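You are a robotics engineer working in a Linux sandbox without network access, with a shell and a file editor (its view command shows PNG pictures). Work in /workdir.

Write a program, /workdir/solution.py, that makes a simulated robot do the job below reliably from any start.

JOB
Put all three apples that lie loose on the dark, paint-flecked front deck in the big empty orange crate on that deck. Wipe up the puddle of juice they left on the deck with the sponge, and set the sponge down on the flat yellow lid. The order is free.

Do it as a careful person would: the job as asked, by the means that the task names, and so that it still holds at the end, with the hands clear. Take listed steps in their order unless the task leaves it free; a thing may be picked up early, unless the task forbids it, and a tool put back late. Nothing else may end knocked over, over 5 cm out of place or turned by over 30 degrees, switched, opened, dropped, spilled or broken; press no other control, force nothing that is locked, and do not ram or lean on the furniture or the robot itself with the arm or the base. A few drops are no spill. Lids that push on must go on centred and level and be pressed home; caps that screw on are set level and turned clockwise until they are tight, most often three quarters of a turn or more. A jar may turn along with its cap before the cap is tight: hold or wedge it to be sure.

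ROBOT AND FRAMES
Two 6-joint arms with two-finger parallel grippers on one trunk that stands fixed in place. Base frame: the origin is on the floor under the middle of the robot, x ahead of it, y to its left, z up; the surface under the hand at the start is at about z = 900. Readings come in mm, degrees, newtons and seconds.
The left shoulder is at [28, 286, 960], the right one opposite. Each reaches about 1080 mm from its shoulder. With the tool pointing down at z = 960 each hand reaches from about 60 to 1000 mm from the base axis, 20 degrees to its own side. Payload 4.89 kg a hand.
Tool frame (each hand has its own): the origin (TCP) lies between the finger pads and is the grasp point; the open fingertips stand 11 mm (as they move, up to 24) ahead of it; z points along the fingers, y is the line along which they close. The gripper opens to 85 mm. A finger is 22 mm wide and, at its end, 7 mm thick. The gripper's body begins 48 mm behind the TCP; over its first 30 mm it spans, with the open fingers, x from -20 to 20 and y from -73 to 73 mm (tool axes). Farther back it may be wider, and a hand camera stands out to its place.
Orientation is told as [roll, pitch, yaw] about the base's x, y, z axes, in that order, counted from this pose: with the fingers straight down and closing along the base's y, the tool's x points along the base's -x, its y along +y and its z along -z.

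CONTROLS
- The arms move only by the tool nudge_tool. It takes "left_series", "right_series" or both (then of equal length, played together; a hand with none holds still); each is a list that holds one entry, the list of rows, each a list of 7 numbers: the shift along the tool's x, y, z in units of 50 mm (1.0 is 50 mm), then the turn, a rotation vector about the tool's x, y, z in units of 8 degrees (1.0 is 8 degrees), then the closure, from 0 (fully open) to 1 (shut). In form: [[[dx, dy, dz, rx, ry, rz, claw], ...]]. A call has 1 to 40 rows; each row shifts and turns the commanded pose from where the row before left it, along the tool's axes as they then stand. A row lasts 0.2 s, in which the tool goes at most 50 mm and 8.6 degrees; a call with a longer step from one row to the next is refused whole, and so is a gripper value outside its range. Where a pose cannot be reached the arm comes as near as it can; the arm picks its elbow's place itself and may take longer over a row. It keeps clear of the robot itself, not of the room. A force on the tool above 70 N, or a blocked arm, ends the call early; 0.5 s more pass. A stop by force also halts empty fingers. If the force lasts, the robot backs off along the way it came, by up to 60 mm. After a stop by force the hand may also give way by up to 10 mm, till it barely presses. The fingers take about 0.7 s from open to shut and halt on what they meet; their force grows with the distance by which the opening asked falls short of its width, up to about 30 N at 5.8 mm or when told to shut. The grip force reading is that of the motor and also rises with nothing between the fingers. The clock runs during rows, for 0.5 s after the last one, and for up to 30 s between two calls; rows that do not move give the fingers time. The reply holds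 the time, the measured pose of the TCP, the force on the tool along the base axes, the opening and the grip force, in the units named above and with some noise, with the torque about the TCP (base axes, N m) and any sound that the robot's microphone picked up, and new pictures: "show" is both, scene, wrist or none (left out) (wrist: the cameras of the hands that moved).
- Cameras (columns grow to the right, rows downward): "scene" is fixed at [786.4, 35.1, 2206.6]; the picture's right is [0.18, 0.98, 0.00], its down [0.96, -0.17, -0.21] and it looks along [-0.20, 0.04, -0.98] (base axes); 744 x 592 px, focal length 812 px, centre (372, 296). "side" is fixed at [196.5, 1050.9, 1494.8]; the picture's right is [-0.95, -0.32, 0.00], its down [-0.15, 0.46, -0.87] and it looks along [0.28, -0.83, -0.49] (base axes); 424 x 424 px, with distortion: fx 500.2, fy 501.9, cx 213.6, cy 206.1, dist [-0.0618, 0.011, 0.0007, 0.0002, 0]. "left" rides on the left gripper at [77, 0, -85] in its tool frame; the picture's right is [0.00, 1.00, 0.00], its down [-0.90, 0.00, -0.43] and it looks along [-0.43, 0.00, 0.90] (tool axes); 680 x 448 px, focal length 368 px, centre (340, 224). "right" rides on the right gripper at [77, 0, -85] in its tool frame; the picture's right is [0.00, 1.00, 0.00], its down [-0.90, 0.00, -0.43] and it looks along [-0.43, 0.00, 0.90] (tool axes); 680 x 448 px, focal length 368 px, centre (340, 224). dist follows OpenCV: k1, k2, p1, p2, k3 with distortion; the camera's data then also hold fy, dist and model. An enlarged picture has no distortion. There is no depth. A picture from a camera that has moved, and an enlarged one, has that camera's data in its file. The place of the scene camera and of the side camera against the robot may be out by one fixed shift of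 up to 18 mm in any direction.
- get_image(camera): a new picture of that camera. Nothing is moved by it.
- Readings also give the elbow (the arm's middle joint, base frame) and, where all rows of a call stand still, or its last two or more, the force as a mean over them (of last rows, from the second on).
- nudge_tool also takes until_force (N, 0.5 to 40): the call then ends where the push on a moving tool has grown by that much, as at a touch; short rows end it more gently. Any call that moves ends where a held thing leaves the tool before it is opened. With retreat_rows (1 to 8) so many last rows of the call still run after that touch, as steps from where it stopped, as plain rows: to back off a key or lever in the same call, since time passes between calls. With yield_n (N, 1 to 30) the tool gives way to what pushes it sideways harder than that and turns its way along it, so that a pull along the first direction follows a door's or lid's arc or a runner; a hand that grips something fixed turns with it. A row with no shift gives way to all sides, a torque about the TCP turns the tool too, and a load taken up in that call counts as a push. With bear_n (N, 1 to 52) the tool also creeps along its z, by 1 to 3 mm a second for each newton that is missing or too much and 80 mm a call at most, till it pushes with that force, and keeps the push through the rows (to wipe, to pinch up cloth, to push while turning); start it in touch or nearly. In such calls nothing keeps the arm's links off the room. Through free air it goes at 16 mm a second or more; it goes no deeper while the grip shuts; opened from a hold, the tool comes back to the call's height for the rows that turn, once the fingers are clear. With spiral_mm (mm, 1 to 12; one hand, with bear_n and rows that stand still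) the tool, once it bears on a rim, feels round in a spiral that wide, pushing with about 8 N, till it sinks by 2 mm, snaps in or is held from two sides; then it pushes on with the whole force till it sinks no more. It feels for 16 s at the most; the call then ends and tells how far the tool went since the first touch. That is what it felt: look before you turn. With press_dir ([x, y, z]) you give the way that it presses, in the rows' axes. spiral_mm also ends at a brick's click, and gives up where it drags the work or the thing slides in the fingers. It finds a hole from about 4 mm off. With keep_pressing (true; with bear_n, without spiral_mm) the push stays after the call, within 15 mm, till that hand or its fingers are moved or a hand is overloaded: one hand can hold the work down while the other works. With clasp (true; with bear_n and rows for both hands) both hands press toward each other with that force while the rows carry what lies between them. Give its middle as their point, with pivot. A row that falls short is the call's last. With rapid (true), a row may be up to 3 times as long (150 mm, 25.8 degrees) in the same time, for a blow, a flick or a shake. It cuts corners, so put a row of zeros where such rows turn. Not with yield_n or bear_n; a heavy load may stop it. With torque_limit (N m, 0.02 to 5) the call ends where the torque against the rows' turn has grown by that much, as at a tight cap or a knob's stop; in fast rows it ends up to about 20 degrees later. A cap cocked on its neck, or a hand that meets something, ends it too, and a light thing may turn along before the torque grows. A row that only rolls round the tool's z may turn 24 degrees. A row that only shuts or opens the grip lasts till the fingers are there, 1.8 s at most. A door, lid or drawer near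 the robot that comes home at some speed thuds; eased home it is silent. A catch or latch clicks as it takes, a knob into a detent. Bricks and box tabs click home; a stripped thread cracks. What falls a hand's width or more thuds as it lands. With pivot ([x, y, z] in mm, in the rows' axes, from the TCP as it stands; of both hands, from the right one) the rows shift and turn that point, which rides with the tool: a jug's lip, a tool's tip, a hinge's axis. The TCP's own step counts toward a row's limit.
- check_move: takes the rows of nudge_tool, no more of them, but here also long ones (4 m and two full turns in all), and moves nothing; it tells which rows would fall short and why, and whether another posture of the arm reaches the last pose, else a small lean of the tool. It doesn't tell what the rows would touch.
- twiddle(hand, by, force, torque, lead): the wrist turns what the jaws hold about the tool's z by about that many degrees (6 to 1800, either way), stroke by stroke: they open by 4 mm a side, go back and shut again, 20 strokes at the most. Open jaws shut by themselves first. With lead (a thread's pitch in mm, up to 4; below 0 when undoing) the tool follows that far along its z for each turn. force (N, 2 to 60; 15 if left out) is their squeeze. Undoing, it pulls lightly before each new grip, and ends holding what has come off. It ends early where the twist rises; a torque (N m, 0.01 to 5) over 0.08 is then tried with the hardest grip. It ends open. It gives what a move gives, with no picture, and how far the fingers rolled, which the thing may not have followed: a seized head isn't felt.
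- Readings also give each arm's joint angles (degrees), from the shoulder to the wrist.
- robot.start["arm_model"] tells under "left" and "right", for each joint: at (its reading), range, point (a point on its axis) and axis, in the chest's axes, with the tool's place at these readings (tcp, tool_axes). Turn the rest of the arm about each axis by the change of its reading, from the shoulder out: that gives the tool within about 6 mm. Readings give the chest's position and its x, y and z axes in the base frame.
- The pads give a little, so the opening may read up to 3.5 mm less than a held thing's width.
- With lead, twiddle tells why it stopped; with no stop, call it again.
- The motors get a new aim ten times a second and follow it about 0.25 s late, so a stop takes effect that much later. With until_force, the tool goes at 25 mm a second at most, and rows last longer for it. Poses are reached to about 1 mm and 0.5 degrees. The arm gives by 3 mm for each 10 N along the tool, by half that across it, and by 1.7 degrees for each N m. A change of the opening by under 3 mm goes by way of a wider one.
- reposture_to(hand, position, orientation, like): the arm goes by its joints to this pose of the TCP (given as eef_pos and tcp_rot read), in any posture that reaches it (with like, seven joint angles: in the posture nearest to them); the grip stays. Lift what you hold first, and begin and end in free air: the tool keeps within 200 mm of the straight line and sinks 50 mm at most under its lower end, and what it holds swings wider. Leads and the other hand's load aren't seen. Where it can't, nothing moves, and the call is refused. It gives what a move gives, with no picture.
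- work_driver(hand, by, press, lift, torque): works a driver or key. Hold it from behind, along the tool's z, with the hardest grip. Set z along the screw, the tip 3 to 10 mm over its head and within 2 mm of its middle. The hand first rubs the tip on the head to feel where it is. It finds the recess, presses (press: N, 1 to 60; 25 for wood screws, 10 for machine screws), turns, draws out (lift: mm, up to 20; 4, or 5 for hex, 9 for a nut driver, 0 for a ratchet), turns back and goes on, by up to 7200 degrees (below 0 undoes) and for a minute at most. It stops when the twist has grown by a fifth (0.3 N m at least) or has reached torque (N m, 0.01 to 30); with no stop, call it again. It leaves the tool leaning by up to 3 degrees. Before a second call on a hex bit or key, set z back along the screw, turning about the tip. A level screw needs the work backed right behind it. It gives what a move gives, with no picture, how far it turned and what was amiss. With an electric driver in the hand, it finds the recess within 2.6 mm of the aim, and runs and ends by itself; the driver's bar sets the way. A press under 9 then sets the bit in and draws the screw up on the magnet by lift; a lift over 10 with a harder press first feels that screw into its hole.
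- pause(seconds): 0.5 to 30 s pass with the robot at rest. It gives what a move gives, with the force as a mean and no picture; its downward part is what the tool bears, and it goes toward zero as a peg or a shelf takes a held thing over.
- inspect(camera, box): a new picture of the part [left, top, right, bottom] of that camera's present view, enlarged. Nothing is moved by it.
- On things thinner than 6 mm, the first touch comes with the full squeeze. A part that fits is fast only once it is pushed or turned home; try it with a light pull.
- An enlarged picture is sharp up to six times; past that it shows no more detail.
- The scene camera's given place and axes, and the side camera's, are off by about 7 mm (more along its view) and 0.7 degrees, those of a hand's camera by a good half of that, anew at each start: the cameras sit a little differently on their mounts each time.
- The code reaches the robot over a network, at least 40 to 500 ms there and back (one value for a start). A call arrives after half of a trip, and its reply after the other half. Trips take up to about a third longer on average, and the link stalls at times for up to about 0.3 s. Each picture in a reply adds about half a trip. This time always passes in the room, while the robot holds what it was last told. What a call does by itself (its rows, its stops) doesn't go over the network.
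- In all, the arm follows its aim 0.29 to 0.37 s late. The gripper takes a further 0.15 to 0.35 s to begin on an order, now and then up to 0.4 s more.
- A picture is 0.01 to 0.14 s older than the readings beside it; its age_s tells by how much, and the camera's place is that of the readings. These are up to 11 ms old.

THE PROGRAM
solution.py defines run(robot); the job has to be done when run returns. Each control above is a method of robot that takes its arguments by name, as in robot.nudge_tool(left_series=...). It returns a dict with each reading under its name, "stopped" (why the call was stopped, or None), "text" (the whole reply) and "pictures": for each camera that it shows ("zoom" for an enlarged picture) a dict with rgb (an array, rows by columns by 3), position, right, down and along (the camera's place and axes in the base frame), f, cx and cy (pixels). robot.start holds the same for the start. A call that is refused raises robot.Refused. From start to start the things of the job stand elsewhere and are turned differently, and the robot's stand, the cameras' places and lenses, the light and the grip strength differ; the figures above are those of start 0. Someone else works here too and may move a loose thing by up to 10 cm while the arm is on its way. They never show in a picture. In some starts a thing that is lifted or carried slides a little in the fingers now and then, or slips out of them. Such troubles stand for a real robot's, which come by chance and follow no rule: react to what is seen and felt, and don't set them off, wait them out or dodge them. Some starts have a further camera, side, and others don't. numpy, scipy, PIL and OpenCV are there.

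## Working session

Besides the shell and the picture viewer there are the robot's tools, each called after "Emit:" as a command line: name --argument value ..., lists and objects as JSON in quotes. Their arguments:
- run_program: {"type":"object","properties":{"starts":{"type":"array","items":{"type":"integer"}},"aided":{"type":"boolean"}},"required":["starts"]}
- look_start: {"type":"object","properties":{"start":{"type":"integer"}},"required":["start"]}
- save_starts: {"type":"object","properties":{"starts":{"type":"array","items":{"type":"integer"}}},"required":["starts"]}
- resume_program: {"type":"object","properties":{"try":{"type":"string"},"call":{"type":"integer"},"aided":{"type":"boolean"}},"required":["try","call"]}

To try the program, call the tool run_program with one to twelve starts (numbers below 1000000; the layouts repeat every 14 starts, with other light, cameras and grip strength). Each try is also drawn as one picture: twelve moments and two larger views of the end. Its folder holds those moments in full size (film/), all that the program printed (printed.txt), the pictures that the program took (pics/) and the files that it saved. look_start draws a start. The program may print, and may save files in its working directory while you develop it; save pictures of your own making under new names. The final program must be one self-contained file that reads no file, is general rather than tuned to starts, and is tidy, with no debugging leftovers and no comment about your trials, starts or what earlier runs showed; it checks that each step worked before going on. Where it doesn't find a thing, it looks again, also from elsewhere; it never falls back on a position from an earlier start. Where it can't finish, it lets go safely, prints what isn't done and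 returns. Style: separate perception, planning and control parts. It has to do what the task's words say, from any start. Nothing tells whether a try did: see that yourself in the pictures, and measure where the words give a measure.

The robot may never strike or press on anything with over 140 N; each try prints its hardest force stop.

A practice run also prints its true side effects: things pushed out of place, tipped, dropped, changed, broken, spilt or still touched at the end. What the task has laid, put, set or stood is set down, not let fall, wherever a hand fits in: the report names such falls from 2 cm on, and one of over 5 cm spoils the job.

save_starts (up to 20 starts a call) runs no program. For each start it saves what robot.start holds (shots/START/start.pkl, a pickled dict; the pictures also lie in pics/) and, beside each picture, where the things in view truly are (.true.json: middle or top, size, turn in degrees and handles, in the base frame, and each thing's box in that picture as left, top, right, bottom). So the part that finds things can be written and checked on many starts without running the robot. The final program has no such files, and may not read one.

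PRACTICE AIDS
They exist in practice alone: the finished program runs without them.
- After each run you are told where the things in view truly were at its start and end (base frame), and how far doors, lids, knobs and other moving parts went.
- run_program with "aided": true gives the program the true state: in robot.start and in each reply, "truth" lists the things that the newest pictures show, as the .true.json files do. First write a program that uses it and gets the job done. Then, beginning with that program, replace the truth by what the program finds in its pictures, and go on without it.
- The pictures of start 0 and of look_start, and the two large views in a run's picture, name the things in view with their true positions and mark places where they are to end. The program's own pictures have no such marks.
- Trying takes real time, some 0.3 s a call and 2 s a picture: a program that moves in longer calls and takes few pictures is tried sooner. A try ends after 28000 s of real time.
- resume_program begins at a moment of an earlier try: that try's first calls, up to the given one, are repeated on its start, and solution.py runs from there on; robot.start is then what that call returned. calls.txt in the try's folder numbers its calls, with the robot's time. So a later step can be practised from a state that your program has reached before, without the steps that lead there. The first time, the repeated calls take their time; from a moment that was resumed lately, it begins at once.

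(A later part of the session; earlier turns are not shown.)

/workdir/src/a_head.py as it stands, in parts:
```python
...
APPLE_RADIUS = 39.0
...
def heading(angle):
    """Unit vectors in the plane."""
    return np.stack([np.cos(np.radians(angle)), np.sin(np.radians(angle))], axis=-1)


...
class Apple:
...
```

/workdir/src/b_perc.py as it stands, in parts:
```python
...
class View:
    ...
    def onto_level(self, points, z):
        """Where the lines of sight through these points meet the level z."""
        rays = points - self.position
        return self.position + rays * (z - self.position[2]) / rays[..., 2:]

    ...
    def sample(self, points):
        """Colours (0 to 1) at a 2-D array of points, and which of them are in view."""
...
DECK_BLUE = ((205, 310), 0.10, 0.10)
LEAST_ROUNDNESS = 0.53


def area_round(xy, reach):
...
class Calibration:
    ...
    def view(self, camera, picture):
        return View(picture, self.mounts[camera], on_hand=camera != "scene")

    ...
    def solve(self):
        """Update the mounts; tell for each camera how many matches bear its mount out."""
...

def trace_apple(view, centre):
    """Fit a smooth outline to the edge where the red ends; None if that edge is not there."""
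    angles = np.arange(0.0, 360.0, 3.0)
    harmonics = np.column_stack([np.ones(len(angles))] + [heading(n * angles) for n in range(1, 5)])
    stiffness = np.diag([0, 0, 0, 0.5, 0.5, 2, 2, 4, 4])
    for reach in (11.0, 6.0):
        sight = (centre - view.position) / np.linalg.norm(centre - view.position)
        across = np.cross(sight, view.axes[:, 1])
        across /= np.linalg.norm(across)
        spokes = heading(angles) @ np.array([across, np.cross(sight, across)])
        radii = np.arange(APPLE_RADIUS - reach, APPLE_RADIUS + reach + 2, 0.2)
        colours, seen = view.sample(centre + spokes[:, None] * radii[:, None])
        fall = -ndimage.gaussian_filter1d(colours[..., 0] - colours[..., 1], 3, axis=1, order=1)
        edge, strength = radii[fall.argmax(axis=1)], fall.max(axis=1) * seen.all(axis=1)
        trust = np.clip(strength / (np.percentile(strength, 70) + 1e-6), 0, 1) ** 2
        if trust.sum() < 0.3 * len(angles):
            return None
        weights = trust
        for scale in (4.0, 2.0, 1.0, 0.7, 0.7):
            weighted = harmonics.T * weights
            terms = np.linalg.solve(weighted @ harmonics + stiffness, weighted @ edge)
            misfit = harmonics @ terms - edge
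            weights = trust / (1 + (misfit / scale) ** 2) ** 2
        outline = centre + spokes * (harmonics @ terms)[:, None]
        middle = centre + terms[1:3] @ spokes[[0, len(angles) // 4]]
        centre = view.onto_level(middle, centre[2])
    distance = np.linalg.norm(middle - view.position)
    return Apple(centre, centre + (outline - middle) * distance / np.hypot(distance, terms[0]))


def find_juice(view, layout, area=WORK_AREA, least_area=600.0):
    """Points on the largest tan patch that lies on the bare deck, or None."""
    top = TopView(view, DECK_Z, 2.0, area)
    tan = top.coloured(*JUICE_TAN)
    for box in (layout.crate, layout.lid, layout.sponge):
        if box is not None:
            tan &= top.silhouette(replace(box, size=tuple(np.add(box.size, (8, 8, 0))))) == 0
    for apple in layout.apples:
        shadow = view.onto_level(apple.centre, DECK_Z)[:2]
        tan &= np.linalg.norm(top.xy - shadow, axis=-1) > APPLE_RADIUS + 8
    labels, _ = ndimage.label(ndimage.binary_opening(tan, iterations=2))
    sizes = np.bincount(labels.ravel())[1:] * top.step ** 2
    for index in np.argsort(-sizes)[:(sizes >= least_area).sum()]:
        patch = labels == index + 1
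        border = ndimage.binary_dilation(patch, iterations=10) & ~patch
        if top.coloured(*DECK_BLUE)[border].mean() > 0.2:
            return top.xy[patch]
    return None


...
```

```bash
cd /workdir && cat src/e_job.py; cat dev/logwrap.py dev/aided.py dev/build.sh; ls runs
```

```text
# ============================================================================= job

# Spots of the work area that each hand's camera looks at, to calibrate and to search
LOOK_SPOTS = {"left": ((600, 0), (620, 380), (850, 150)), "right": ((550, -200), (800, -230))}
LEAST_MATCHES = 40
APPLE_TRIES, SPONGE_TRIES, WIPE_ROUNDS = 12, 6, 6


class Job:
    def __init__(self, robot):
        self.robot = robot
        self.arms = {hand: Arm(robot, hand) for hand in ("left", "right")}
        self.calibration = Calibration()
        self.layout = Layout()
        self.spent_grips = []
        self.puddle = None      # where the juice lay before the wiping
        self.wiped = False

    # ---- looking

    def picture(self, camera):
        return self.robot.get_image(camera=camera)["pictures"][camera]

    def look(self, camera):
        return self.calibration.view(camera, self.picture(camera))

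    def enlarged(self, xy, reach):
        """An enlarged scene picture of the deck round a spot."""
        view = self.calibration.view("scene", self.robot.start["pictures"]["scene"])
        pixels = view.project(with_z(xy + reach * heading(np.arange(0, 360, 30)), DECK_Z))
        box = np.clip([pixels.min(axis=0), pixels.max(axis=0)], 0, view.rgb.shape[1::-1])
        return self.robot.inspect(camera="scene", box=box.astype(int).ravel().tolist())["pictures"]["zoom"]

    def calibrate(self):
        """Show each hand camera the deck from three sides, then fit all the mounts."""
        self.arms["right"].park()
        for hand, arm in self.arms.items():
            self.calibration.add(hand, self.robot.start["pictures"][hand])
            for spot in LOOK_SPOTS[hand]:
                for yaw, distance in ((-70, 300), (0, 380), (70, 300)):
                    pose = plan_look(arm.reach, with_z(spot, DECK_Z), distance, yaw, yaw_weight=1)
                    arm.travel(pose, settle=1)
                    self.calibration.add(hand, self.picture(hand))
                if self.calibration.solve()[hand] >= LEAST_MATCHES:
                    break
            arm.park()
        self.calibration.add("scene", self.enlarged(np.array(LOOK_SPOTS["left"][0]), 380))
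        print("cameras calibrated, matches:", self.calibration.solve())

    def take_stock(self):
        """See where everything is; the hand cameras search for what the scene camera misses."""
        for arm in self.arms.values():
            arm.park()
        self.layout = find_layout(self.look("scene"))
        for hand, arm in self.arms.items():
            for spot in LOOK_SPOTS[hand]:
                if self.unseen():
                    print(f"looking for {', '.join(self.unseen())} with the {hand} hand")
                    arm.travel(plan_look(arm.reach, with_z(spot, DECK_Z), 460, 0), settle=1)
                    complete_layout(self.layout, self.look(hand))
            arm.park()
        if self.puddle is None:
            self.puddle = self.layout.juice

    def unseen(self):
        layout = self.layout
        missing = {"the crate": layout.crate is None, "the lid": layout.lid is None,
                   "the sponge": layout.sponge is None, "an apple": len(layout.apples) < APPLE_COUNT,
                   "the juice": layout.juice is None and self.puddle is None}
        return [name for name, is_missing in missing.items() if is_missing]

    def measure_apple(self, arm, expected, reach):
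        """The apple that the hand camera shows nearest to a place, with its outline."""
        view = self.look(arm.hand)
        found = find_apples(view, self.layout, area_round(expected, reach + 60))
        found = [apple for apple in found if np.linalg.norm(apple.xy - expected[:2]) < reach]
        nearest = min(found, key=lambda apple: apple.distance(expected), default=None)
        traced = nearest and trace_apple(view, nearest.centre)
        if traced is None:
            raise StepFailed("the apple is no longer where it was seen")
        return traced

    # ---- apples

    def shift_apple(self, apple):
        grips = orientations() + np.r_[at_height(apple.centre, TRAVEL_Z), 0, 0, 0]
        arm = self.arms["left" if self.arms["left"].reach.allows(grips).mean() > 0.1 else "right"]
        obstacles = self.layout.obstacles(but=apple)
        self.layout.apples = [other for other in self.layout.apples if other is not apple]

        arm.travel(plan_look(arm.reach, apple.centre, 240, 0), settle=1)
        apple = self.measure_apple(arm, apple.centre, 20)
        grip = plan_apple_grip(arm.reach, apple, obstacles, arm.pose[5], self.spent_grips)
        place = plan_apple_place(arm.reach, grip, self.layout)
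        self.pick_apple(arm, grip)
        self.place_apple(arm, place)
        print("an apple is set down in the crate")

    def pick_apple(self, arm, grip):
        """Centre the fingers on the apple by sight, slip them over it and lift it."""
        arm.travel(backed_off(grip, STANDOFF), settle=1)
        closing = tool_axes(grip)[:, 1]
        for _ in range(3):
            aim = self.measure_apple(arm, grip[:3], 20).grip_point(closing) - [0, 0, 1]
            grip = np.r_[aim, grip[3:]]
            if abs((arm.pose[:3] - aim) @ closing) < 3:
                break
            arm.move(backed_off(grip, STANDOFF), WIPE, settle=1)
        self.spent_grips.append(grip)
        for remaining in (42, 20, 0):
            if arm.feel(backed_off(grip, remaining), 6) and np.linalg.norm((arm.pose - grip)[:3]) > 6:
                raise StepFailed("the fingers met something on the way down")
        arm.grip(SHUT)
        if arm.opening < 1.7 * APPLE_RADIUS:
            raise StepFailed("the apple is caught by its edge only")
        arm.rise(TRAVEL_Z, CARRY)

    def place_apple(self, arm, place):
        """Carry the apple over its spot, see that the crate is still there and set it down."""
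        arm.move(at_height(place, TRAVEL_Z), CARRY)
        view = self.look("scene")
        crate = find_crate(view)
        if crate is not None and crate.shift_from(self.layout.crate) > 20:
            self.layout.crate = crate
            self.layout.apples = find_apples(view, self.layout)
            place = plan_apple_place(arm.reach, place, self.layout)
            arm.move(at_height(place, TRAVEL_Z), CARRY)
        arm.move(at_height(place, place[2] + 40), WIPE)
        arm.lower(place, 3)
        arm.release()
        arm.rise(TRAVEL_Z, CARRY)

    # ---- sponge

    def use_sponge(self):
        arm = self.arms["right"]
        obstacles = self.layout.obstacles(but=self.layout.sponge)
        self.pick_sponge(arm)
        if self.puddle is not None and not self.wiped:
            self.wipe(arm, obstacles)
        self.place_sponge(arm, obstacles)
        print("the sponge is set down on the lid")

    def pick_sponge(self, arm):
        grip = plan_sponge_grip(arm.reach, self.layout.sponge, 0)
        height = TRAVEL_Z if arm.reach.allows(at_height(grip, TRAVEL_Z)) else grip[2] + STANDOFF
        arm.travel(backed_off(grip, STANDOFF), height, settle=1)
        sponge = find_sponge(self.look(arm.hand), self.layout, area_round(grip, 110))
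        if sponge is None or sponge.shift_from(self.layout.sponge) > 25:
            raise StepFailed("the sponge is no longer where it was seen")
        grip = plan_sponge_grip(arm.reach, sponge, grip[5])
        arm.move(backed_off(grip, 30), WIPE)
        if arm.feel(grip, 4) and arm.pose[2] > grip[2] + 4:
            raise StepFailed("the fingers met something on the way down")
        arm.grip(PINCH)

    def carry_sponge(self, arm, goal, obstacles):
        """Take the sponge to just above the pose, no higher than the way there asks."""
        height = carry_height(arm.pose, goal, obstacles, SPONGE_HANG)
        arm.travel(at_height(goal, goal[2] + 25), height, CARRY)

    def view_puddle(self, arm, obstacles):
        """Hold the sponge aside and look closely at the puddle's place."""
        middle = self.puddle.mean(axis=0)
        aside = make_pose((middle[0], middle[1] + 190 * arm.side, DECK_Z + SPONGE_HANG), arm.pose[5])
        height = carry_height(arm.pose, aside, obstacles, SPONGE_HANG)
        arm.travel(at_height(aside, height), height, CARRY)
        return self.calibration.view("scene", self.enlarged(middle, 110))

    def wipe(self, arm, obstacles):
        """Wipe round after round, until one of them finds nothing more to take up."""
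        bare = replace(self.layout, sponge=None)
        area = area_round(self.puddle.mean(axis=0), 100)
        view = self.view_puddle(arm, obstacles)
        juice = find_juice(view, bare, area, least_area=40)
        for _ in range(WIPE_ROUNDS):
            if juice is not None:
                self.puddle = np.vstack([self.puddle, juice])
            stops = plan_wipe(arm.reach, self.puddle, obstacles, arm.pose[5])
            self.carry_sponge(arm, stops[0], obstacles)
            arm.lower(stops[0], 5)
            arm.rub(stops)
            before, view = view, self.view_puddle(arm, obstacles)
            juice = find_juice(view, bare, area, least_area=40)
            removed = juice_removed(before, view, self.puddle)
            print(f"a round of wiping took juice off {removed} mm2")
            if juice is None and removed < 60:
                self.wiped = True
                return

    def place_sponge(self, arm, obstacles):
        lid = find_lid(self.look("scene")) or self.layout.lid
        place = plan_sponge_place(arm.reach, lid, arm.pose[5])
        self.carry_sponge(arm, place, obstacles + [lid])
        arm.lower(place, 2)
        arm.release()
        arm.rise(arm.pose[2] + 60, WIPE)

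    # ---- the whole

    def sponge_on_lid(self):
        lid, sponge = self.layout.lid, self.layout.sponge
        return lid is not None and sponge is not None and lid.inset(sponge.corners()).min() > 0

    def let_go(self):
        """Put a load back where it came from, open the hands and lift them."""
        for arm in self.arms.values():
            try:
                if arm.source is not None:
                    source = arm.source
                    if np.linalg.norm((arm.pose - source)[:3]) > 10:
                        arm.travel(at_height(source, source[2] + 35), speed=CARRY)
                        arm.lower(source, 3)
            except StepFailed as failure:
                print(f"could not put the load back: {failure}")
            arm.release()
            if lean_of(arm.pose) > 4 and arm.pose[2] < TRAVEL_Z - STANDOFF:
                arm.feel(backed_off(arm.pose, 45), 20)

    def attempt(self, step, *arguments):
        try:
            step(*arguments)
        except (StepFailed, self.robot.Refused) as failure:
            print(f"{step.__name__} broke off: {failure}")
            self.let_go()

    def work(self):
        self.attempt(self.calibrate)
        apple_tries = sponge_tries = 0
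        while True:
            self.attempt(self.take_stock)
            layout = self.layout
            loose = sorted(layout.loose_apples(), key=lambda apple: (
                sum(apple.distance(grip[:3]) < 0 for grip in self.spent_grips), apple.xy[0]))
            to_wipe = self.puddle is not None and not self.wiped
            if loose and layout.crate and apple_tries < APPLE_TRIES:
                apple_tries += 1
                self.attempt(self.shift_apple, loose[0])
            elif (layout.sponge and layout.lid and sponge_tries < SPONGE_TRIES
                  and (to_wipe or not self.sponge_on_lid())):
                sponge_tries += 1
                self.attempt(self.use_sponge)
            else:
                return

    def left_undone(self):
        stowed = len(self.layout.apples) - len(self.layout.loose_apples())
        checks = {f"{stowed} of the {APPLE_COUNT} apples are seen in the crate": stowed >= APPLE_COUNT,
                  "the juice is not wiped up": self.wiped,
                  "the sponge is not seen on the lid": self.sponge_on_lid()}
        return [lack for lack, done in checks.items() if not done]


def run(robot):
    job = Job(robot)
    job.work()
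    undone = job.left_undone()
    print("not done: " + "; ".join(undone) if undone else "the job is done")


# ---- dev only: log every call
import pickle
np.set_printoptions(precision=1, suppress=True, linewidth=200)
class Spy:
    def __init__(s, robot):
        s._r = robot; s.start = robot.start; s.Refused = robot.Refused; s.log = open('log.txt', 'w'); s.n = 0
        s.truth = robot.start.get('truth')
    def __getattr__(s, name):
        def call(**kw):
            r = getattr(s._r, name)(**kw); s.n += 1
            if r.get('truth'): s.truth = r['truth']
            if name == 'nudge_tool':
                h = 'left' if 'left_series' in kw else 'right'
                o = {k: v for k, v in kw.items() if 'series' not in k}
                print(s.n, 't', r['time'], h[0], len(kw[h + '_series'][0]), o or '', r[h + '_eef_pos'], r[h + '_tcp_rot'], 'F', r[h + '_wrist_force'], 'open', r[h + '_opening'], 'grip', r[h + '_grip_force'], r['stopped'] or '', *[l for l in r['text'].split('\n') if 'sound' in l or 'heard' in l], file=s.log, flush=True)
            else: print(s.n, name, kw, file=s.log, flush=True)
            return r
        return call
_run = run
def run(robot):
    global SPY
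    SPY = Spy(robot)
    _solve = Calibration.solve
    def solve(self):
        r = _solve(self); print('   mounts', r, {k: np.round(v, 2).tolist() for k, v in self.mounts.items()}, file=SPY.log, flush=True); return r
    Calibration.solve = solve
    _pick = Job.pick_apple
    def pick(self, arm, grip):
        print('   grip planned', grip, file=SPY.log, flush=True); _pick(self, arm, grip)
    Job.pick_apple = pick
    _meas = Job.measure_apple
    def meas(self, arm, e, r):
        a = _meas(self, arm, e, r); an = np.arange(0, 180, 5.); w = a.width(with_z(heading(an), 0)); c = tool_axes(arm.pose)[:, 1]
        print('   apple', a.centre, 'grip point', a.grip_point(c), 'w %.1f..%.1f at %.0f, across %.1f' % (w.min(), w.max(), an[w.argmin()], a.width(c)), file=SPY.log, flush=True); return a
    Job.measure_apple = meas
    _run(SPY)


# ---- dev only: truth in place of the finders
def _things(name): return [t for t in SPY.truth if t['name'] == name]
def _note(*a): print('   ', *a, file=SPY.log, flush=True)
_fc, _fl, _fs, _fa, _ta = find_crate, find_lid, find_sponge, find_apples, trace_apple
def _box(cls, name, size, seen):
    t = _things(name)
    if not t: return None
    b = cls(np.array(t[0]['centre'][:2]), t[0]['yaw'], size, DECK_Z)
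    _note('ERR', name, seen and (seen.xy - b.xy, round(seen.shift_from(b), 1))); return b
def find_crate(v): return _box(Crate, 'crate', CRATE_SIZE, _fc(v))
def find_lid(v): return _box(Box, 'crate lid', LID_SIZE, _fl(v))
def find_sponge(v, layout, area=WORK_AREA):
    seen = _fs(v, layout, area); t = _things('sponge')
    if not t: return None
    q = np.array(t[0]['corners'])[:, :2]; e = max(q[1]-q[0]+q[2]-q[3], q[2]-q[1]+q[3]-q[0], key=np.linalg.norm)
    xy = np.array(t[0]['centre'][:2]); b = Box(xy, np.degrees(np.arctan2(e[1], e[0])), SPONGE_SIZE, layout.surface_z(xy))
    _note('ERR sponge', seen and (seen.xy - b.xy, round(seen.shift_from(b), 1))); return b
def find_apples(v, layout, area=WORK_AREA):
    seen = _fa(v, layout, area); out = [Apple(np.array(t['centre'])) for t in _things('apple')]
    _note('ERR apples', len(seen), [min((s.centre - a.centre for a in out), key=np.linalg.norm) for s in seen]); return out
def trace_apple(v, centre):
    seen = _ta(v, with_z(centre, 937)); t = min(_things('apple'), key=lambda t: np.linalg.norm(t['centre'] - centre))
    if seen:
        an = np.arange(0, 180, 5.); w = seen.width(with_z(heading(an), 0)); c = v.axes[:, 0]
        _note('ERR trace', t['size'], seen.centre - centre, 'across %.1f' % ((seen.grip_point(c) - centre) @ c), 'w %.1f..%.1f' % (w.min(), w.max()), 'dir', (an[w.argmin()] - t['yaw'] + 90) % 180 - 90)
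    return Apple(centre, centre + with_z((heading(np.arange(0, 360, 3.)) * np.array(t['size'][:2]) / 2) @ plane_axes(t['yaw']), 0))
cd /workdir; cat src/a_head.py src/b_perc.py src/c_plan.py src/d_ctrl.py src/e_job.py > solution.py; python3 -c "import ast;ast.parse(open('solution.py').read())"; wc -l solution.py
002_start0
003_start0
004_start0
007_start1
007_start8
```

```bash
cd /workdir && cat runs/007_start8/log.txt | cut -c1-230 | head -150; cat runs/007_start8/printed.txt; ls runs/007_start8 runs/007_start8/pics
```

```text
1 t 3.2 r 12  [390.7, -590.3, 1199.9] [0.2, 0.0, 0.0] F [-0.7, 0.4, 0.8] open 85.0 grip 0.1 
2 t 7.0 l 13  [619.6, -38.9, 1104.9] [-1.3, 8.0, -69.9] F [0.5, -0.2, 1.1] open 85.3 grip 0.1 
3 get_image {'camera': 'left'}
4 t 11.2 l 13  [637.4, 0.8, 1182.9] [-0.3, 7.9, -0.3] F [-0.3, 0.0, 0.0] open 85.3 grip 0.0 
5 get_image {'camera': 'left'}
6 t 15.4 l 13  [619.3, 39.1, 1105.8] [1.6, 7.7, 70.4] F [0.3, -0.5, -0.5] open 85.3 grip 0.0 
7 get_image {'camera': 'left'}
   mounts {'scene': 0, 'left': 126, 'right': 0} {'scene': [0.0, 0.0, 0.0, 0.0, 0.0, 0.0], 'left': [1.53, 0.52, 5.68, 0.39, 0.06, 0.02], 'right': [0.0, 0.0, 0.0, 0.0, 0.0, 0.0]}
8 t 20.3 l 16  [392.0, 590.0, 1198.5] [-0.2, 0.0, -0.3] F [0.2, -0.1, -0.4] open 85.3 grip 0.1 
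9 t 24.1 r 13  [567.2, -238.1, 1104.5] [-1.5, 7.6, -70.0] F [0.3, 0.1, -0.5] open 85.0 grip 0.0 
10 get_image {'camera': 'right'}
11 t 28.3 r 13  [587.8, -201.0, 1183.6] [0.3, 8.0, -0.1] F [-0.7, -0.1, 0.8] open 85.0 grip 0.0 
12 get_image {'camera': 'right'}
13 t 32.6 r 13  [570.2, -161.8, 1103.7] [1.3, 7.9, 70.3] F [0.4, 0.4, -0.1] open 85.0 grip 0.0 
14 get_image {'camera': 'right'}
   mounts {'scene': 0, 'left': 309, 'right': 345} {'scene': [0.0, 0.0, 0.0, 0.0, 0.0, 0.0], 'left': [1.76, 0.11, 6.56, 0.36, 0.04, -0.04], 'right': [-1.84, 1.84, -2.89, 0.12, 0.42, -0.61]}
15 t 37.0 r 13  [388.1, -589.3, 1201.9] [0.1, -0.1, -0.3] F [-0.2, 0.0, 0.4] open 85.0 grip 0.0 
16 inspect {'camera': 'scene', 'box': [102, 168, 505, 565]}
   mounts {'scene': 248, 'left': 469, 'right': 433} {'scene': [12.85, -10.66, 2.47, 0.1, -0.08, -0.15], 'left': [1.75, 0.13, 6.5, 0.36, 0.04, -0.04], 'right': [-1.83, 1.83, -2.93, 0.12, 0.42, -0.61]}
17 get_image {'camera': 'scene'}
    ERR crate (array([-0.9, -1.1]), np.float64(1.7))
    ERR crate lid (array([-0.8, -1.7]), np.float64(2.0))
    ERR sponge (array([-0.8, -1. ]), np.float64(1.5))
    ERR apples 3 [array([-4., -4., -1.]), array([-3.,  2.,  1.]), array([1., 0., 1.])]
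18 t 43.4 l 16  [562.5, 51.8, 1081.1] [-0.1, 7.7, -0.1] F [0.3, 0.4, 0.7] open 85.3 grip 0.1 
19 get_image {'camera': 'left'}
    ERR apples 1 [array([ 2., -2., -1.])]
    ERR trace [78.0, 84.0, 76.0] [-0.4 -2.  -1. ] across -2.2 w 84.1..87.5 dir -5.0
   apple [514.  52. 938.] grip point [514.  52. 938.] w 78.0..84.0 at 80, across 78.2
   grip planned [514.   52.  937.    6.9   4.  -50. ]
20 t 47.5 l 10  [518.1, 44.6, 1065.4] [1.3, 8.1, -49.9] F [-0.5, 0.4, 0.9] open 85.3 grip 0.1 
21 t 49.4 l 5  [518.7, 43.6, 1007.3] [1.3, 8.0, -49.8] F [-0.2, -0.1, 0.7] open 85.3 grip 0.1 
22 get_image {'camera': 'left'}
    ERR apples 1 [array([  8., -12.,  -1.])]
    ERR trace [78.0, 84.0, 76.0] [ 0.2 -3.9 -1. ] across -2.1 w 81.2..87.3 dir 35.0
   apple [514.  52. 938.] grip point [514.  52. 938.] w 78.0..84.0 at 80, across 80.5
23 t 52.3 l 7 {'until_force': 6} [517.1, 47.8, 978.5] [1.3, 8.1, -49.8] F [0.2, -0.2, 0.9] open 85.3 grip 0.0 
24 t 54.2 l 5 {'until_force': 6} [515.1, 49.5, 956.3] [1.6, 7.5, -49.8] F [0.7, 0.4, 0.1] open 85.3 grip 0.1 
25 t 56.1 l 5 {'until_force': 6} [514.5, 51.9, 937.2] [1.7, 8.0, -49.8] F [0.7, 1.0, 0.9] open 85.3 grip 0.0 
26 t 58.4 l 2  [514.4, 52.0, 937.9] [1.3, 8.2, -49.8] F [-0.5, -0.3, -0.2] open 78.6 grip 22.4 
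27 t 60.6 l 6  [514.2, 51.9, 1064.6] [1.3, 8.2, -49.8] F [-0.4, 0.6, -2.1] open 78.6 grip 21.6 
28 t 64.2 l 13  [625.7, 372.3, 1063.9] [1.3, 7.8, -50.4] F [0.3, 0.8, -2.3] open 78.6 grip 21.4 
29 get_image {'camera': 'scene'}
    ERR crate (array([-0.3, -0.9]), np.float64(2.0))
30 t 67.3 l 6  [625.3, 371.0, 982.9] [1.7, 7.8, -49.8] F [0.5, -0.2, -2.6] open 78.6 grip 21.6 
31 t 70.3 l 13 {'until_force': 3} [625.8, 372.1, 945.3] [1.7, 7.8, -49.8] F [0.6, -0.1, -2.3] open 78.6 grip 21.8 stopped in row 11 (left hand): the force on the tool changed by as much as was asked; the commanded pose now lies on
32 t 72.0 l 2  [626.0, 372.1, 945.5] [1.2, 7.9, -49.8] F [-0.2, -0.8, 0.1] open 85.4 grip 0.1 
33 t 74.2 l 6  [624.1, 372.5, 1064.6] [1.5, 7.8, -49.8] F [0.0, 0.0, 0.0] open 85.4 grip 0.1 
34 t 77.1 l 10  [392.3, 590.1, 1199.9] [-0.1, 0.0, 0.0] F [-0.1, -0.7, -0.2] open 85.4 grip 0.1 
35 get_image {'camera': 'scene'}
    ERR crate (array([-0.9, -1. ]), np.float64(1.6))
    ERR crate lid (array([-0.8, -1.7]), np.float64(2.0))
    ERR sponge (array([-0.8, -1.1]), np.float64(1.6))
    ERR apples 3 [array([1., 2., 1.]), array([-3.,  2.,  1.]), array([-3. , -0.9, -1. ])]
36 t 82.7 l 17  [673.6, 49.7, 1077.9] [0.1, 7.9, 0.1] F [-0.4, -0.7, 0.1] open 85.4 grip 0.1 
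37 get_image {'camera': 'left'}
    ERR apples 1 [array([0., 0., 1.])]
    ERR trace [76.0, 78.0, 74.0] [-0.  -0.2  1. ] across -0.1 w 74.0..77.0 dir 45.0
   apple [627.  50. 936.] grip point [627.  50. 936.] w 76.0..78.0 at 90, across 76.0
   grip planned [627.   50.  935.    6.9  -4.   50. ]
38 t 86.6 l 10  [621.5, 41.5, 1066.8] [1.5, -7.8, 49.7] F [-0.8, -0.3, 1.4] open 85.4 grip 0.1 
39 t 88.5 l 5  [623.6, 42.2, 1004.3] [1.6, -7.7, 50.1] F [0.2, -0.3, 0.4] open 85.4 grip 0.0 
40 get_image {'camera': 'left'}
    ERR apples 1 [array([2., 0., 1.])]
    ERR trace [76.0, 78.0, 74.0] [-2.1 -3.6  1. ] across -1.1 w 65.7..72.5 dir -45.0
   apple [627.  50. 936.] grip point [627.  50. 936.] w 76.0..78.0 at 90, across 77.2
41 t 91.3 l 7 {'until_force': 6} [622.6, 44.1, 976.5] [1.3, -8.2, 49.7] F [-0.1, -0.9, 0.4] open 85.4 grip 0.1 
42 t 93.2 l 5 {'until_force': 6} [625.6, 48.2, 954.8] [1.6, -7.7, 50.2] F [-1.0, 0.7, -0.1] open 85.4 grip 0.1 
43 t 95.1 l 5 {'until_force': 6} [627.2, 49.1, 934.9] [1.1, -7.9, 49.8] F [0.0, 0.2, 0.5] open 85.4 grip 0.0 
44 t 97.4 l 2  [626.9, 49.5, 935.4] [1.0, -7.9, 49.8] F [-0.6, -0.3, 0.5] open 74.4 grip 21.6 
45 t 99.7 l 7  [627.5, 49.9, 1065.0] [1.0, -7.9, 49.8] F [0.3, 0.0, -1.2] open 74.4 grip 21.7 
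46 t 103.9 l 16  [624.7, 495.3, 1066.3] [1.5, -8.0, 49.7] F [-0.1, 0.2, -1.8] open 74.0 grip 21.1 
47 get_image {'camera': 'scene'}
    ERR crate (array([-0.9, -1. ]), np.float64(2.1))
48 t 106.7 l 6  [624.9, 497.5, 981.7] [1.6, -8.0, 50.2] F [0.4, -0.3, -2.1] open 74.0 grip 21.0 
49 t 109.6 l 13 {'until_force': 3} [625.4, 497.4, 945.6] [1.2, -7.6, 49.8] F [-0.1, -0.6, -2.6] open 74.0 grip 20.9 stopped in row 10 (left hand): the force on the tool changed by as much as was asked; the commanded pose now lies 
50 t 111.3 l 2  [625.4, 497.4, 945.8] [1.2, -7.6, 49.8] F [1.2, 0.1, -0.3] open 85.3 grip 0.1 
51 t 113.5 l 6  [626.0, 498.6, 1063.8] [1.1, -7.7, 49.8] F [-0.2, -0.2, -0.7] open 85.3 grip 0.0 
52 t 116.5 l 10  [390.2, 589.9, 1201.8] [0.0, 0.1, 0.2] F [-0.3, 0.0, -0.3] open 85.3 grip 0.1 
53 get_image {'camera': 'scene'}
    ERR crate (array([-1., -1.]), np.float64(1.7))
    ERR crate lid (array([-0.8, -1.7]), np.float64(2.0))
    ERR sponge (array([-0.8, -1. ]), np.float64(1.5))
    ERR apples 3 [array([-3.,  2.,  1.]), array([-3. , -0.9, -1. ]), array([ 0.9, -3.6,  1. ])]
54 t 122.3 l 18  [790.5, 98.1, 1081.4] [0.1, 8.1, 59.9] F [-0.2, -0.2, -1.1] open 85.3 grip 0.1 
55 get_image {'camera': 'left'}
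    ERR apples 1 [array([-2.,  0.,  1.])]
    ERR trace [77.0, 82.0, 74.0] [-1.6 -0.7  1. ] across 1.3 w 75.7..78.8 dir 10.0
   apple [769.  60. 936.] grip point [769.  60. 936.] w 77.0..82.0 at 90, across 80.7
   grip planned [769.   60.  935.    6.9   4.  130. ]
56 t 126.7 l 13  [773.8, 53.1, 1062.5] [-1.4, -7.9, 130.0] F [0.4, 0.6, 0.6] open 85.3 grip 0.0 
57 t 128.6 l 5  [773.9, 50.7, 1003.6] [-1.4, -7.9, 130.0] F [-0.1, 1.5, 0.1] open 85.3 grip 0.1 
58 get_image {'camera': 'left'}
    ERR apples 1 [array([-2.,  2.,  1.])]
    ERR trace [77.0, 82.0, 74.0] [ 1.5 -2.9  1. ] across 0.7 w 65.9..76.5 dir 35.0
   apple [769.  60. 936.] grip point [769.  60. 936.] w 77.0..82.0 at 90, across 80.0
59 t 131.5 l 7 {'until_force': 6} [772.6, 55.5, 977.6] [-1.4, -7.9, 130.0] F [0.5, -0.4, 0.6] open 85.3 grip 0.1 
60 t 133.6 l 6 {'until_force': 6} [769.9, 57.9, 955.4] [-1.4, -8.0, 130.0] F [-0.2, 0.0, 0.5] open 85.3 grip 0.1 
61 t 135.5 l 5 {'until_force': 6} [768.9, 59.5, 935.4] [-1.4, -7.9, 130.5] F [0.1, -0.2, -1.1] open 85.3 grip 0.1 
62 t 137.8 l 2  [769.1, 59.4, 936.0] [-1.5, -7.9, 130.5] F [0.2, 0.6, 2.6] open 80.4 grip 22.2 
63 t 140.2 l 7  [768.4, 60.6, 1063.7] [-1.4, -7.9, 130.5] F [-0.3, -0.9, -2.3] open 80.4 grip 21.6 
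64 t 143.1 l 10  [650.4, 271.7, 1064.2] [-1.4, -7.7, 130.0] F [0.3, -0.4, -2.5] open 80.4 grip 21.6 
65 get_image {'camera': 'scene'}
    ERR crate (array([-1., -1.]), np.float64(1.9))
66 t 145.9 l 6  [650.5, 271.6, 983.1] [-1.4, -7.7, 130.0] F [0.1, 0.2, -2.0] open 80.4 grip 21.3 
67 t 149.0 l 13 {'until_force': 3} [651.0, 272.5, 943.2] [-1.6, -8.2, 130.0] F [0.5, 0.0, -2.1] open 80.4 grip 21.3 stopped in row 11 (left hand): the force on the tool changed by as much as was asked; the commanded pose now lies 
68 t 150.6 l 2  [650.9, 272.4, 943.5] [-1.6, -8.2, 130.0] F [-0.1, -0.5, -0.3] open 85.3 grip 0.1 
69 t 152.7 l 6  [651.4, 272.1, 1064.6] [-1.6, -8.2, 130.0] F [-0.5, -0.7, -0.1] open 85.3 grip 0.0 
70 t 157.6 l 20  [387.9, 590.7, 1197.7] [-0.3, -0.1, 0.1] F [-1.2, 0.4, 0.4] open 85.3 grip 0.1 
71 get_image {'camera': 'scene'}
    ERR crate (array([-1. , -1.1]), np.float64(1.8))
    ERR crate lid (array([-0.8, -1.7]), np.float64(2.0))
    ERR sponge (array([-0.9, -1. ]), np.float64(1.5))
    ERR apples 3 [array([ 0.8, -1.3,  1. ]), array([-3. , -0.9, -1. ]), array([ 0.9, -3.6,  1. ])]
72 t 162.0 r 11  [518.3, -241.0, 1063.9] [-0.4, 0.1, -10.8] F [-0.4, 0.5, 0.6] open 85.0 grip 0.0 
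73 t 163.9 r 5  [518.9, -240.7, 1003.6] [0.2, -0.1, -10.8] F [0.7, -0.5, -0.7] open 85.0 grip 0.1 
74 get_image {'camera': 'right'}
    ERR sponge (array([-1.1, -0.2]), np.float64(1.4))
75 t 166.0 r 3  [519.8, -240.3, 962.8] [0.1, 0.1, -11.3] F [0.2, 0.0, 1.0] open 85.0 grip 0.0 
76 t 168.3 r 7 {'until_force': 4} [519.1, -241.8, 933.1] [0.1, 0.1, -10.8] F [0.8, 0.3, -0.5] open 85.0 grip 0.0 
77 t 170.4 r 2  [519.6, -241.6, 935.3] [0.2, -0.2, -10.8] F [0.0, 0.2, 5.7] open 40.9 grip 8.0 
78 t 172.2 r 4  [519.4, -241.4, 978.4] [0.2, -0.1, -10.8] F [-0.2, 0.9, 0.0] open 39.9 grip 6.2 
79 t 173.8 r 4  [547.6, -290.8, 980.9] [-0.2, 0.1, -10.8] F [0.2, 0.3, -0.1] open 39.9 grip 6.8 
80 inspect {'camera': 'scene', 'box': [205, 258, 320, 368]}
81 t 176.6 r 6  [529.2, -164.3, 982.2] [0.2, -0.2, -4.9] F [-1.0, 0.3, -0.8] open 39.9 grip 6.2 
82 t 177.7 r 1  [529.8, -165.9, 966.8] [0.0, 0.3, -4.9] F [0.2, 0.4, 0.9] open 39.9 grip 6.6 
83 t 180.3 r 10 {'until_force': 5} [530.4, -165.8, 938.9] [0.0, 0.2, -4.9] F [-0.6, 0.1, 2.8] open 40.6 grip 7.5 stopped in row 9 (right hand): the force on the tool changed by as much as was asked; the commanded pose now lies on 
84 t 185.8 r 23 {'bear_n': 8.0} [529.9, -165.3, 932.2] [0.1, -0.6, -5.4] F [0.0, 3.6, 7.2] open 41.3 grip 8.6 
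85 t 191.7 r 25 {'bear_n': 8.0} [561.9, -167.8, 932.0] [0.1, 0.1, -4.7] F [0.3, 2.5, 7.7] open 41.3 grip 8.9 
86 t 193.4 r 4  [561.7, -170.0, 976.8] [-0.4, 0.2, -4.6] F [-0.4, 0.2, -1.0] open 40.1 grip 6.0 
87 t 195.5 r 6  [547.6, -291.1, 981.8] [0.2, 0.0, -5.1] F [-0.8, 0.0, -0.2] open 40.1 grip 6.4 
88 inspect {'camera': 'scene', 'box': [205, 258, 320, 368]}
89 t 198.2 r 6  [530.6, -164.2, 979.3] [0.0, 0.1, -5.1] F [-0.4, -0.6, 0.4] open 40.1 grip 6.1 
90 t 199.3 r 1  [530.1, -165.8, 967.0] [0.1, 0.1, -4.6] F [0.4, -0.6, -0.3] open 40.1 grip 6.1 
91 t 202.1 r 10 {'until_force': 5} [529.6, -166.1, 938.9] [0.1, 0.1, -5.1] F [-0.2, -0.4, 2.8] open 40.3 grip 7.5 stopped in row 9 (right hand): the force on the tool changed by as much as was asked; the commanded pose now lies on
92 t 207.6 r 23 {'bear_n': 8.0} [530.4, -165.3, 932.3] [0.0, -0.3, -5.1] F [-0.5, 2.9, 7.2] open 41.5 grip 8.4 
93 t 213.5 r 25 {'bear_n': 8.0} [561.8, -168.4, 931.9] [0.0, -0.1, -5.1] F [0.3, 2.8, 8.2] open 41.5 grip 8.6 
94 t 215.2 r 4  [561.9, -170.7, 977.4] [-0.2, 0.3, -5.0] F [-0.1, 0.8, -1.0] open 39.9 grip 6.4 
95 t 217.2 r 6  [547.0, -290.5, 980.3] [-0.3, -0.1, -5.0] F [-0.3, 0.6, -0.8] open 39.9 grip 6.5 
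96 inspect {'camera': 'scene', 'box': [205, 258, 320, 368]}
97 t 220.1 r 6  [530.2, -165.0, 982.1] [0.4, -0.1, -5.0] F [1.0, -0.1, -0.2] open 39.9 grip 6.4 
98 t 221.2 r 1  [530.0, -166.4, 966.4] [-0.2, 0.2, -5.0] F [0.9, 0.0, 0.0] open 39.9 grip 6.0 
99 t 223.9 r 10 {'until_force': 5} [530.3, -165.3, 938.7] [-0.2, 0.1, -5.0] F [0.1, -0.6, 2.9] open 40.2 grip 7.0 stopped in row 9 (right hand): the force on the tool changed by as much as was asked; the commanded pose now lies on
100 t 229.4 r 23 {'bear_n': 8.0} [530.1, -164.7, 931.9] [0.6, -0.3, -5.1] F [0.6, 3.4, 7.6] open 41.3 grip 8.9 
101 t 235.3 r 25 {'bear_n': 8.0} [563.0, -168.6, 931.9] [-0.2, 0.0, -5.0] F [0.4, 3.0, 8.1] open 41.3 grip 9.2 
102 t 237.1 r 4  [562.2, -170.0, 976.5] [-0.2, 0.0, -5.0] F [-0.9, 0.8, 0.3] open 40.0 grip 6.8 
103 t 239.2 r 6  [548.6, -289.9, 981.6] [-0.1, 0.0, -5.0] F [-0.1, 0.3, 0.5] open 40.0 grip 6.1 
104 inspect {'camera': 'scene', 'box': [205, 258, 320, 368]}
105 get_image {'camera': 'scene'}
    ERR crate lid (array([-0.8, -1.7]), np.float64(2.0))
cameras calibrated, matches: {'scene': 248, 'left': 469, 'right': 433}
an apple is set down in the crate
an apple is set down in the crate
an apple is set down in the crate
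a round of wiping took juice off 7011 mm2
a round of wiping took juice off 6037 mm2
a round of wiping took juice off 0 mm2
the sponge is set down on the lid
the job is done
runs/007_start8:
calls.txt
film
film.png
log.txt
pics
printed.txt
solution.py

runs/007_start8/pics:
000_left.json
000_left.png
000_right.json
000_right.png
000_scene.json
000_scene.png
000_side.json
000_side.png
004_left.json
004_left.png
006_left.json
006_left.png
009_left.json
009_left.png
013_right.json
013_right.png
015_right.json
015_right.png
018_right.json
018_right.png
020_zoom.json
020_zoom.png
021_scene.json
021_scene.png
024_left.json
024_left.png
028_left.json
028_left.png
037_scene.json
037_scene.png
045_scene.json
045_scene.png
048_left.json
048_left.png
052_left.json
052_left.png
061_scene.json
061_scene.png
068_scene.json
068_scene.png
070_left.json
070_left.png
074_left.json
074_left.png
083_scene.json
083_scene.png
090_scene.json
090_scene.png
093_right.json
093_right.png
100_zoom.json
100_zoom.png
110_zoom.json
110_zoom.png
120_zoom.json
120_zoom.png
129_zoom.json
129_zoom.png
130_scene.json
130_scene.png
138_scene.json
138_scene.png
```

```bash
cd /workdir && cat dev/tile.py; python3 dev/tile.py /tmp/t.png 2 1 runs/007_start8/pics/024_left.png runs/007_start8/pics/028_left.png runs/007_start8/pics/048_left.png runs/007_start8/pics/052_left.png runs/007_start8/pics/070_left.png runs/007_start8/pics/074_left.png
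```

```text
import sys,cv2,numpy as np,os
def tile(ims,out,cols=3,scale=1.0,names=None):
    ims=[cv2.resize(i,None,fx=scale,fy=scale,interpolation=cv2.INTER_AREA) if scale!=1 else i.copy() for i in ims]
    if names:
        for i,n in zip(ims,names): cv2.putText(i,str(n),(5,18),0,0.6,(255,255,0),2)
    h=max(i.shape[0] for i in ims);w=max(i.shape[1] for i in ims)
    rows=(len(ims)+cols-1)//cols
    M=np.zeros((rows*h,cols*w,3),np.uint8)
    for k,i in enumerate(ims):
        M[k//cols*h:k//cols*h+i.shape[0],k%cols*w:k%cols*w+i.shape[1]]=i
    cv2.imwrite(out,M)
if __name__=='__main__':
    out,cols,scale=sys.argv[1],int(sys.argv[2]),float(sys.argv[3])
    tile([cv2.imread(f) for f in sys.argv[4:]],out,cols,scale,[os.path.basename(f)[:-4] for f in sys.argv[4:]])
```

View /tmp/t.png

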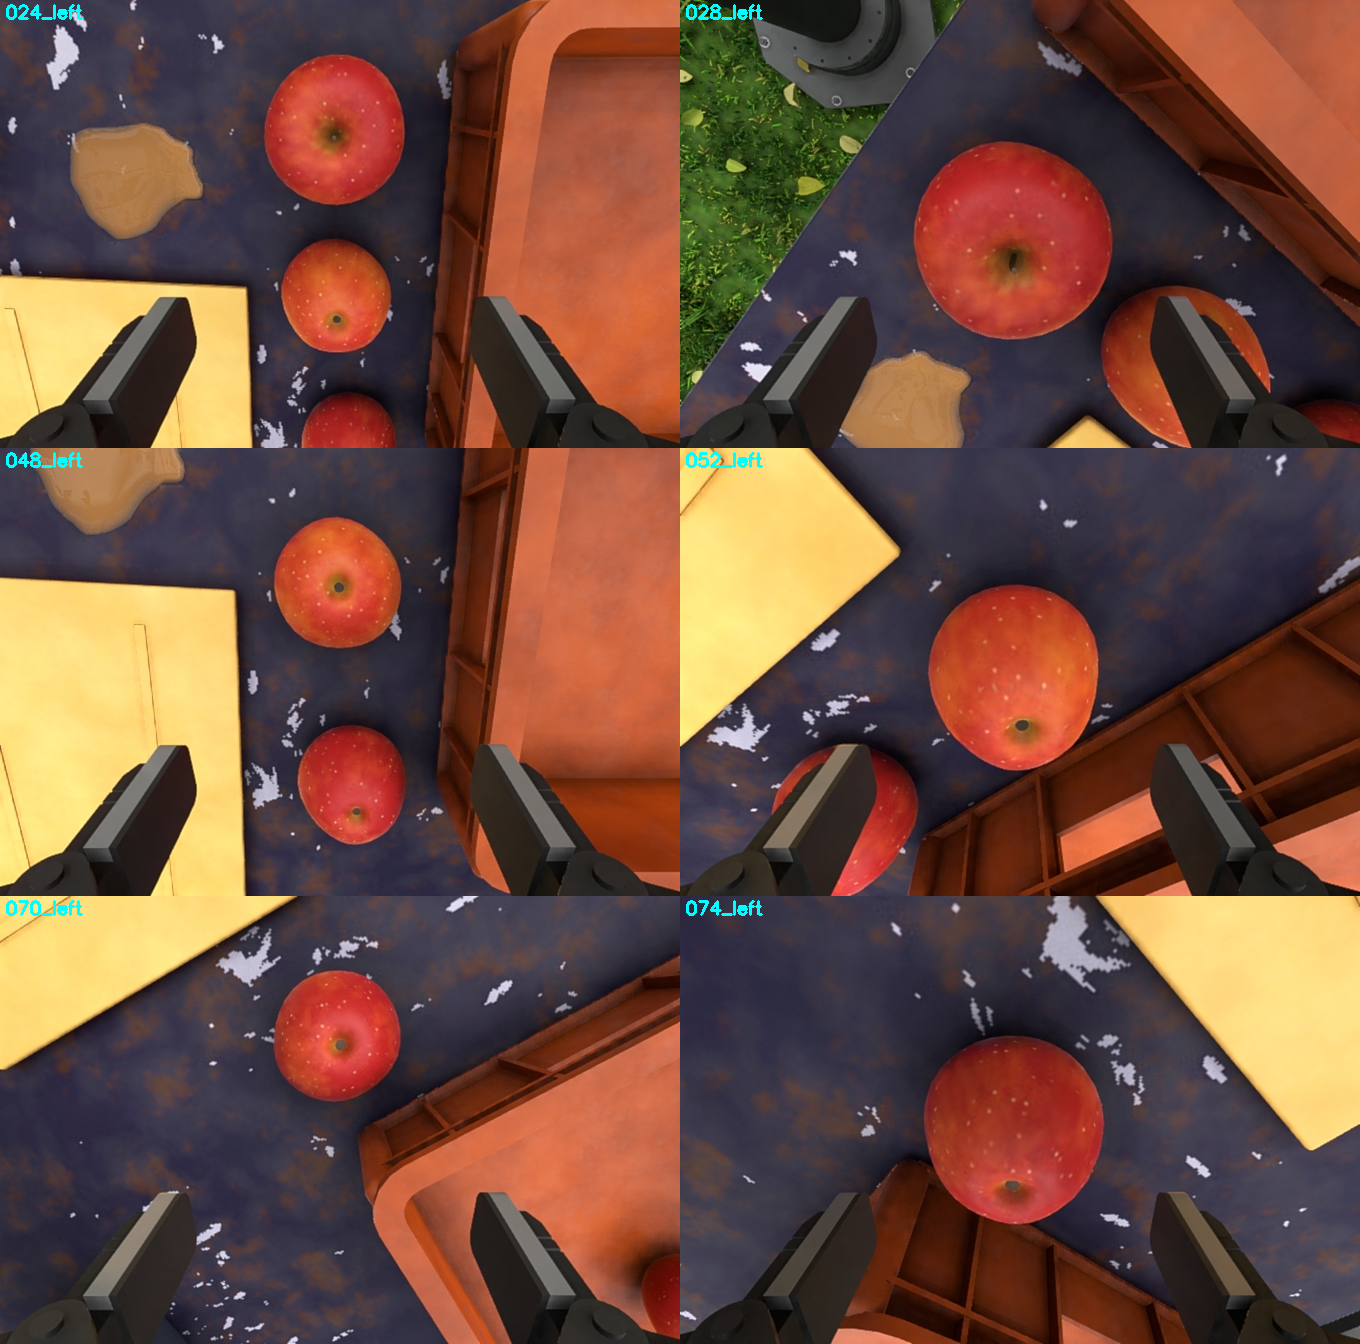

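```bash
cd /workdir && python3 - <<'E'
import re
p='src/b_perc.py'; s=open(p).read()
a=s.index('def trace_apple'); b=s.index('def find_juice')
s=s[:a]+'''def trace_apple(view, centre):
    """Fit a smooth outline to the edge where the red ends; None if no apple is about there."""
    angles = np.arange(0.0, 360.0, 3.0)
    harmonics = np.column_stack([np.ones(len(angles))] + [heading(n * angles) for n in range(1, 5)])
    stiffness = np.diag([0, 0, 0, 1, 1, 3, 3, 5, 5])
    radius = APPLE_RADIUS
    for reach in (15.0, 8.0, 5.0):
        sight = (centre - view.position) / np.linalg.norm(centre - view.position)
        across = np.cross(sight, view.axes[:, 1])
        across /= np.linalg.norm(across)
        spokes = heading(angles) @ np.array([across, np.cross(sight, across)])
        radii = np.arange(radius - reach, radius + reach + 1, 0.2)
        colours, seen = view.sample(centre + spokes[:, None] * radii[:, None])
        fall = -ndimage.gaussian_filter1d(colours[..., 0] - colours[..., 1], 3, axis=1, order=1)
        edge, strength = radii[fall.argmax(axis=1)], fall.max(axis=1) * seen.all(axis=1)
        weights = trust = np.clip(strength / (np.percentile(strength, 70) + 1e-6), 0.01, 1) ** 2
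        for scale in (4.0, 2.0, 1.0, 0.7, 0.7):
            weighted = harmonics.T * weights
            terms = np.linalg.solve(weighted @ harmonics + stiffness * reach / 10, weighted @ edge)
            misfit = harmonics @ terms - edge
            weights = trust / (1 + (misfit / scale) ** 2) ** 2
        outline = centre + spokes * (harmonics @ terms)[:, None]
        middle = centre + terms[1:3] @ spokes[[0, len(angles) // 4]]
        centre, radius = view.onto_level(middle, centre[2]), terms[0]
        if abs(radius - APPLE_RADIUS) > 9:
            return None
    if ((np.abs(misfit) < 1.0) & (strength > 0.008)).mean() < LEAST_EDGE:
        return None
    distance = np.linalg.norm(middle - view.position)
    return Apple(centre, centre + (outline - middle) * distance / np.hypot(distance, radius))


'''+s[b:]
s=s.replace("LEAST_ROUNDNESS = 0.53\n","LEAST_ROUNDNESS = 0.53\nLEAST_EDGE = 0.6        # the part of an apple's outline that has to show\n")
open(p,'w').write(s)
E
sh dev/build.sh
cat runs/007_start8/pics/024_left.json; grep -n "mounts\|get_image {'camera': 'left'}\|apple \[" runs/007_start1/log.txt | cut -c1-250; ls runs/007_start1/pics/*left.png
```

```text
1077 solution.py
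{"position": [496.9, 52.2, 1174.5], "right": [0.0027, 1.0, -0.0044], "down": [0.9523, -0.0012, 0.3051], "along": [0.3051, -0.005, -0.9523], "f": 367.9, "cx": 340.0, "cy": 224.0, "age_s": 0.112}3:3 get_image {'camera': 'left'}
5:5 get_image {'camera': 'left'}
7:7 get_image {'camera': 'left'}
8:   mounts {'scene': 0, 'left': 226, 'right': 0} {'scene': [0.0, 0.0, 0.0, 0.0, 0.0, 0.0], 'left': [4.83, -2.46, -9.37, 0.54, -0.7, -0.25], 'right': [0.0, 0.0, 0.0, 0.0, 0.0, 0.0]}
16:   mounts {'scene': 0, 'left': 524, 'right': 542} {'scene': [0.0, 0.0, 0.0, 0.0, 0.0, 0.0], 'left': [5.07, -1.43, -10.16, 0.67, -0.72, -0.44], 'right': [-0.64, 2.8, 3.97, 0.04, 0.1, 0.01]}
19:   mounts {'scene': 357, 'left': 776, 'right': 647} {'scene': [-7.88, -5.39, 1.79, -0.09, -0.97, 0.15], 'left': [5.05, -1.45, -10.22, 0.66, -0.71, -0.44], 'right': [-0.62, 2.83, 3.92, 0.05, 0.1, 0.01]}
26:19 get_image {'camera': 'left'}
29:   apple [550. -51. 938.] grip point [550. -51. 938.] w 78.0..84.0 at 90, across 78.0
33:22 get_image {'camera': 'left'}
36:   apple [550. -51. 938.] grip point [550. -51. 938.] w 78.0..84.0 at 90, across 78.0
56:37 get_image {'camera': 'left'}
59:   apple [654. -48. 936.] grip point [654. -48. 936.] w 76.0..78.0 at 0, across 77.9
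63:40 get_image {'camera': 'left'}
66:   apple [654. -48. 936.] grip point [654. -48. 936.] w 76.0..78.0 at 0, across 76.0
86:55 get_image {'camera': 'left'}
89:   apple [837. -15. 936.] grip point [837. -15. 936.] w 77.0..82.0 at 5, across 77.8
93:58 get_image {'camera': 'left'}
96:   apple [837. -15. 936.] grip point [837. -15. 936.] w 77.0..82.0 at 5, across 76.7
runs/007_start1/pics/000_left.png
runs/007_start1/pics/004_left.png
runs/007_start1/pics/006_left.png
runs/007_start1/pics/009_left.png
runs/007_start1/pics/024_left.png
runs/007_start1/pics/027_left.png
runs/007_start1/pics/048_left.png
runs/007_start1/pics/052_left.png
runs/007_start1/pics/071_left.png
runs/007_start1/pics/075_left.png
```

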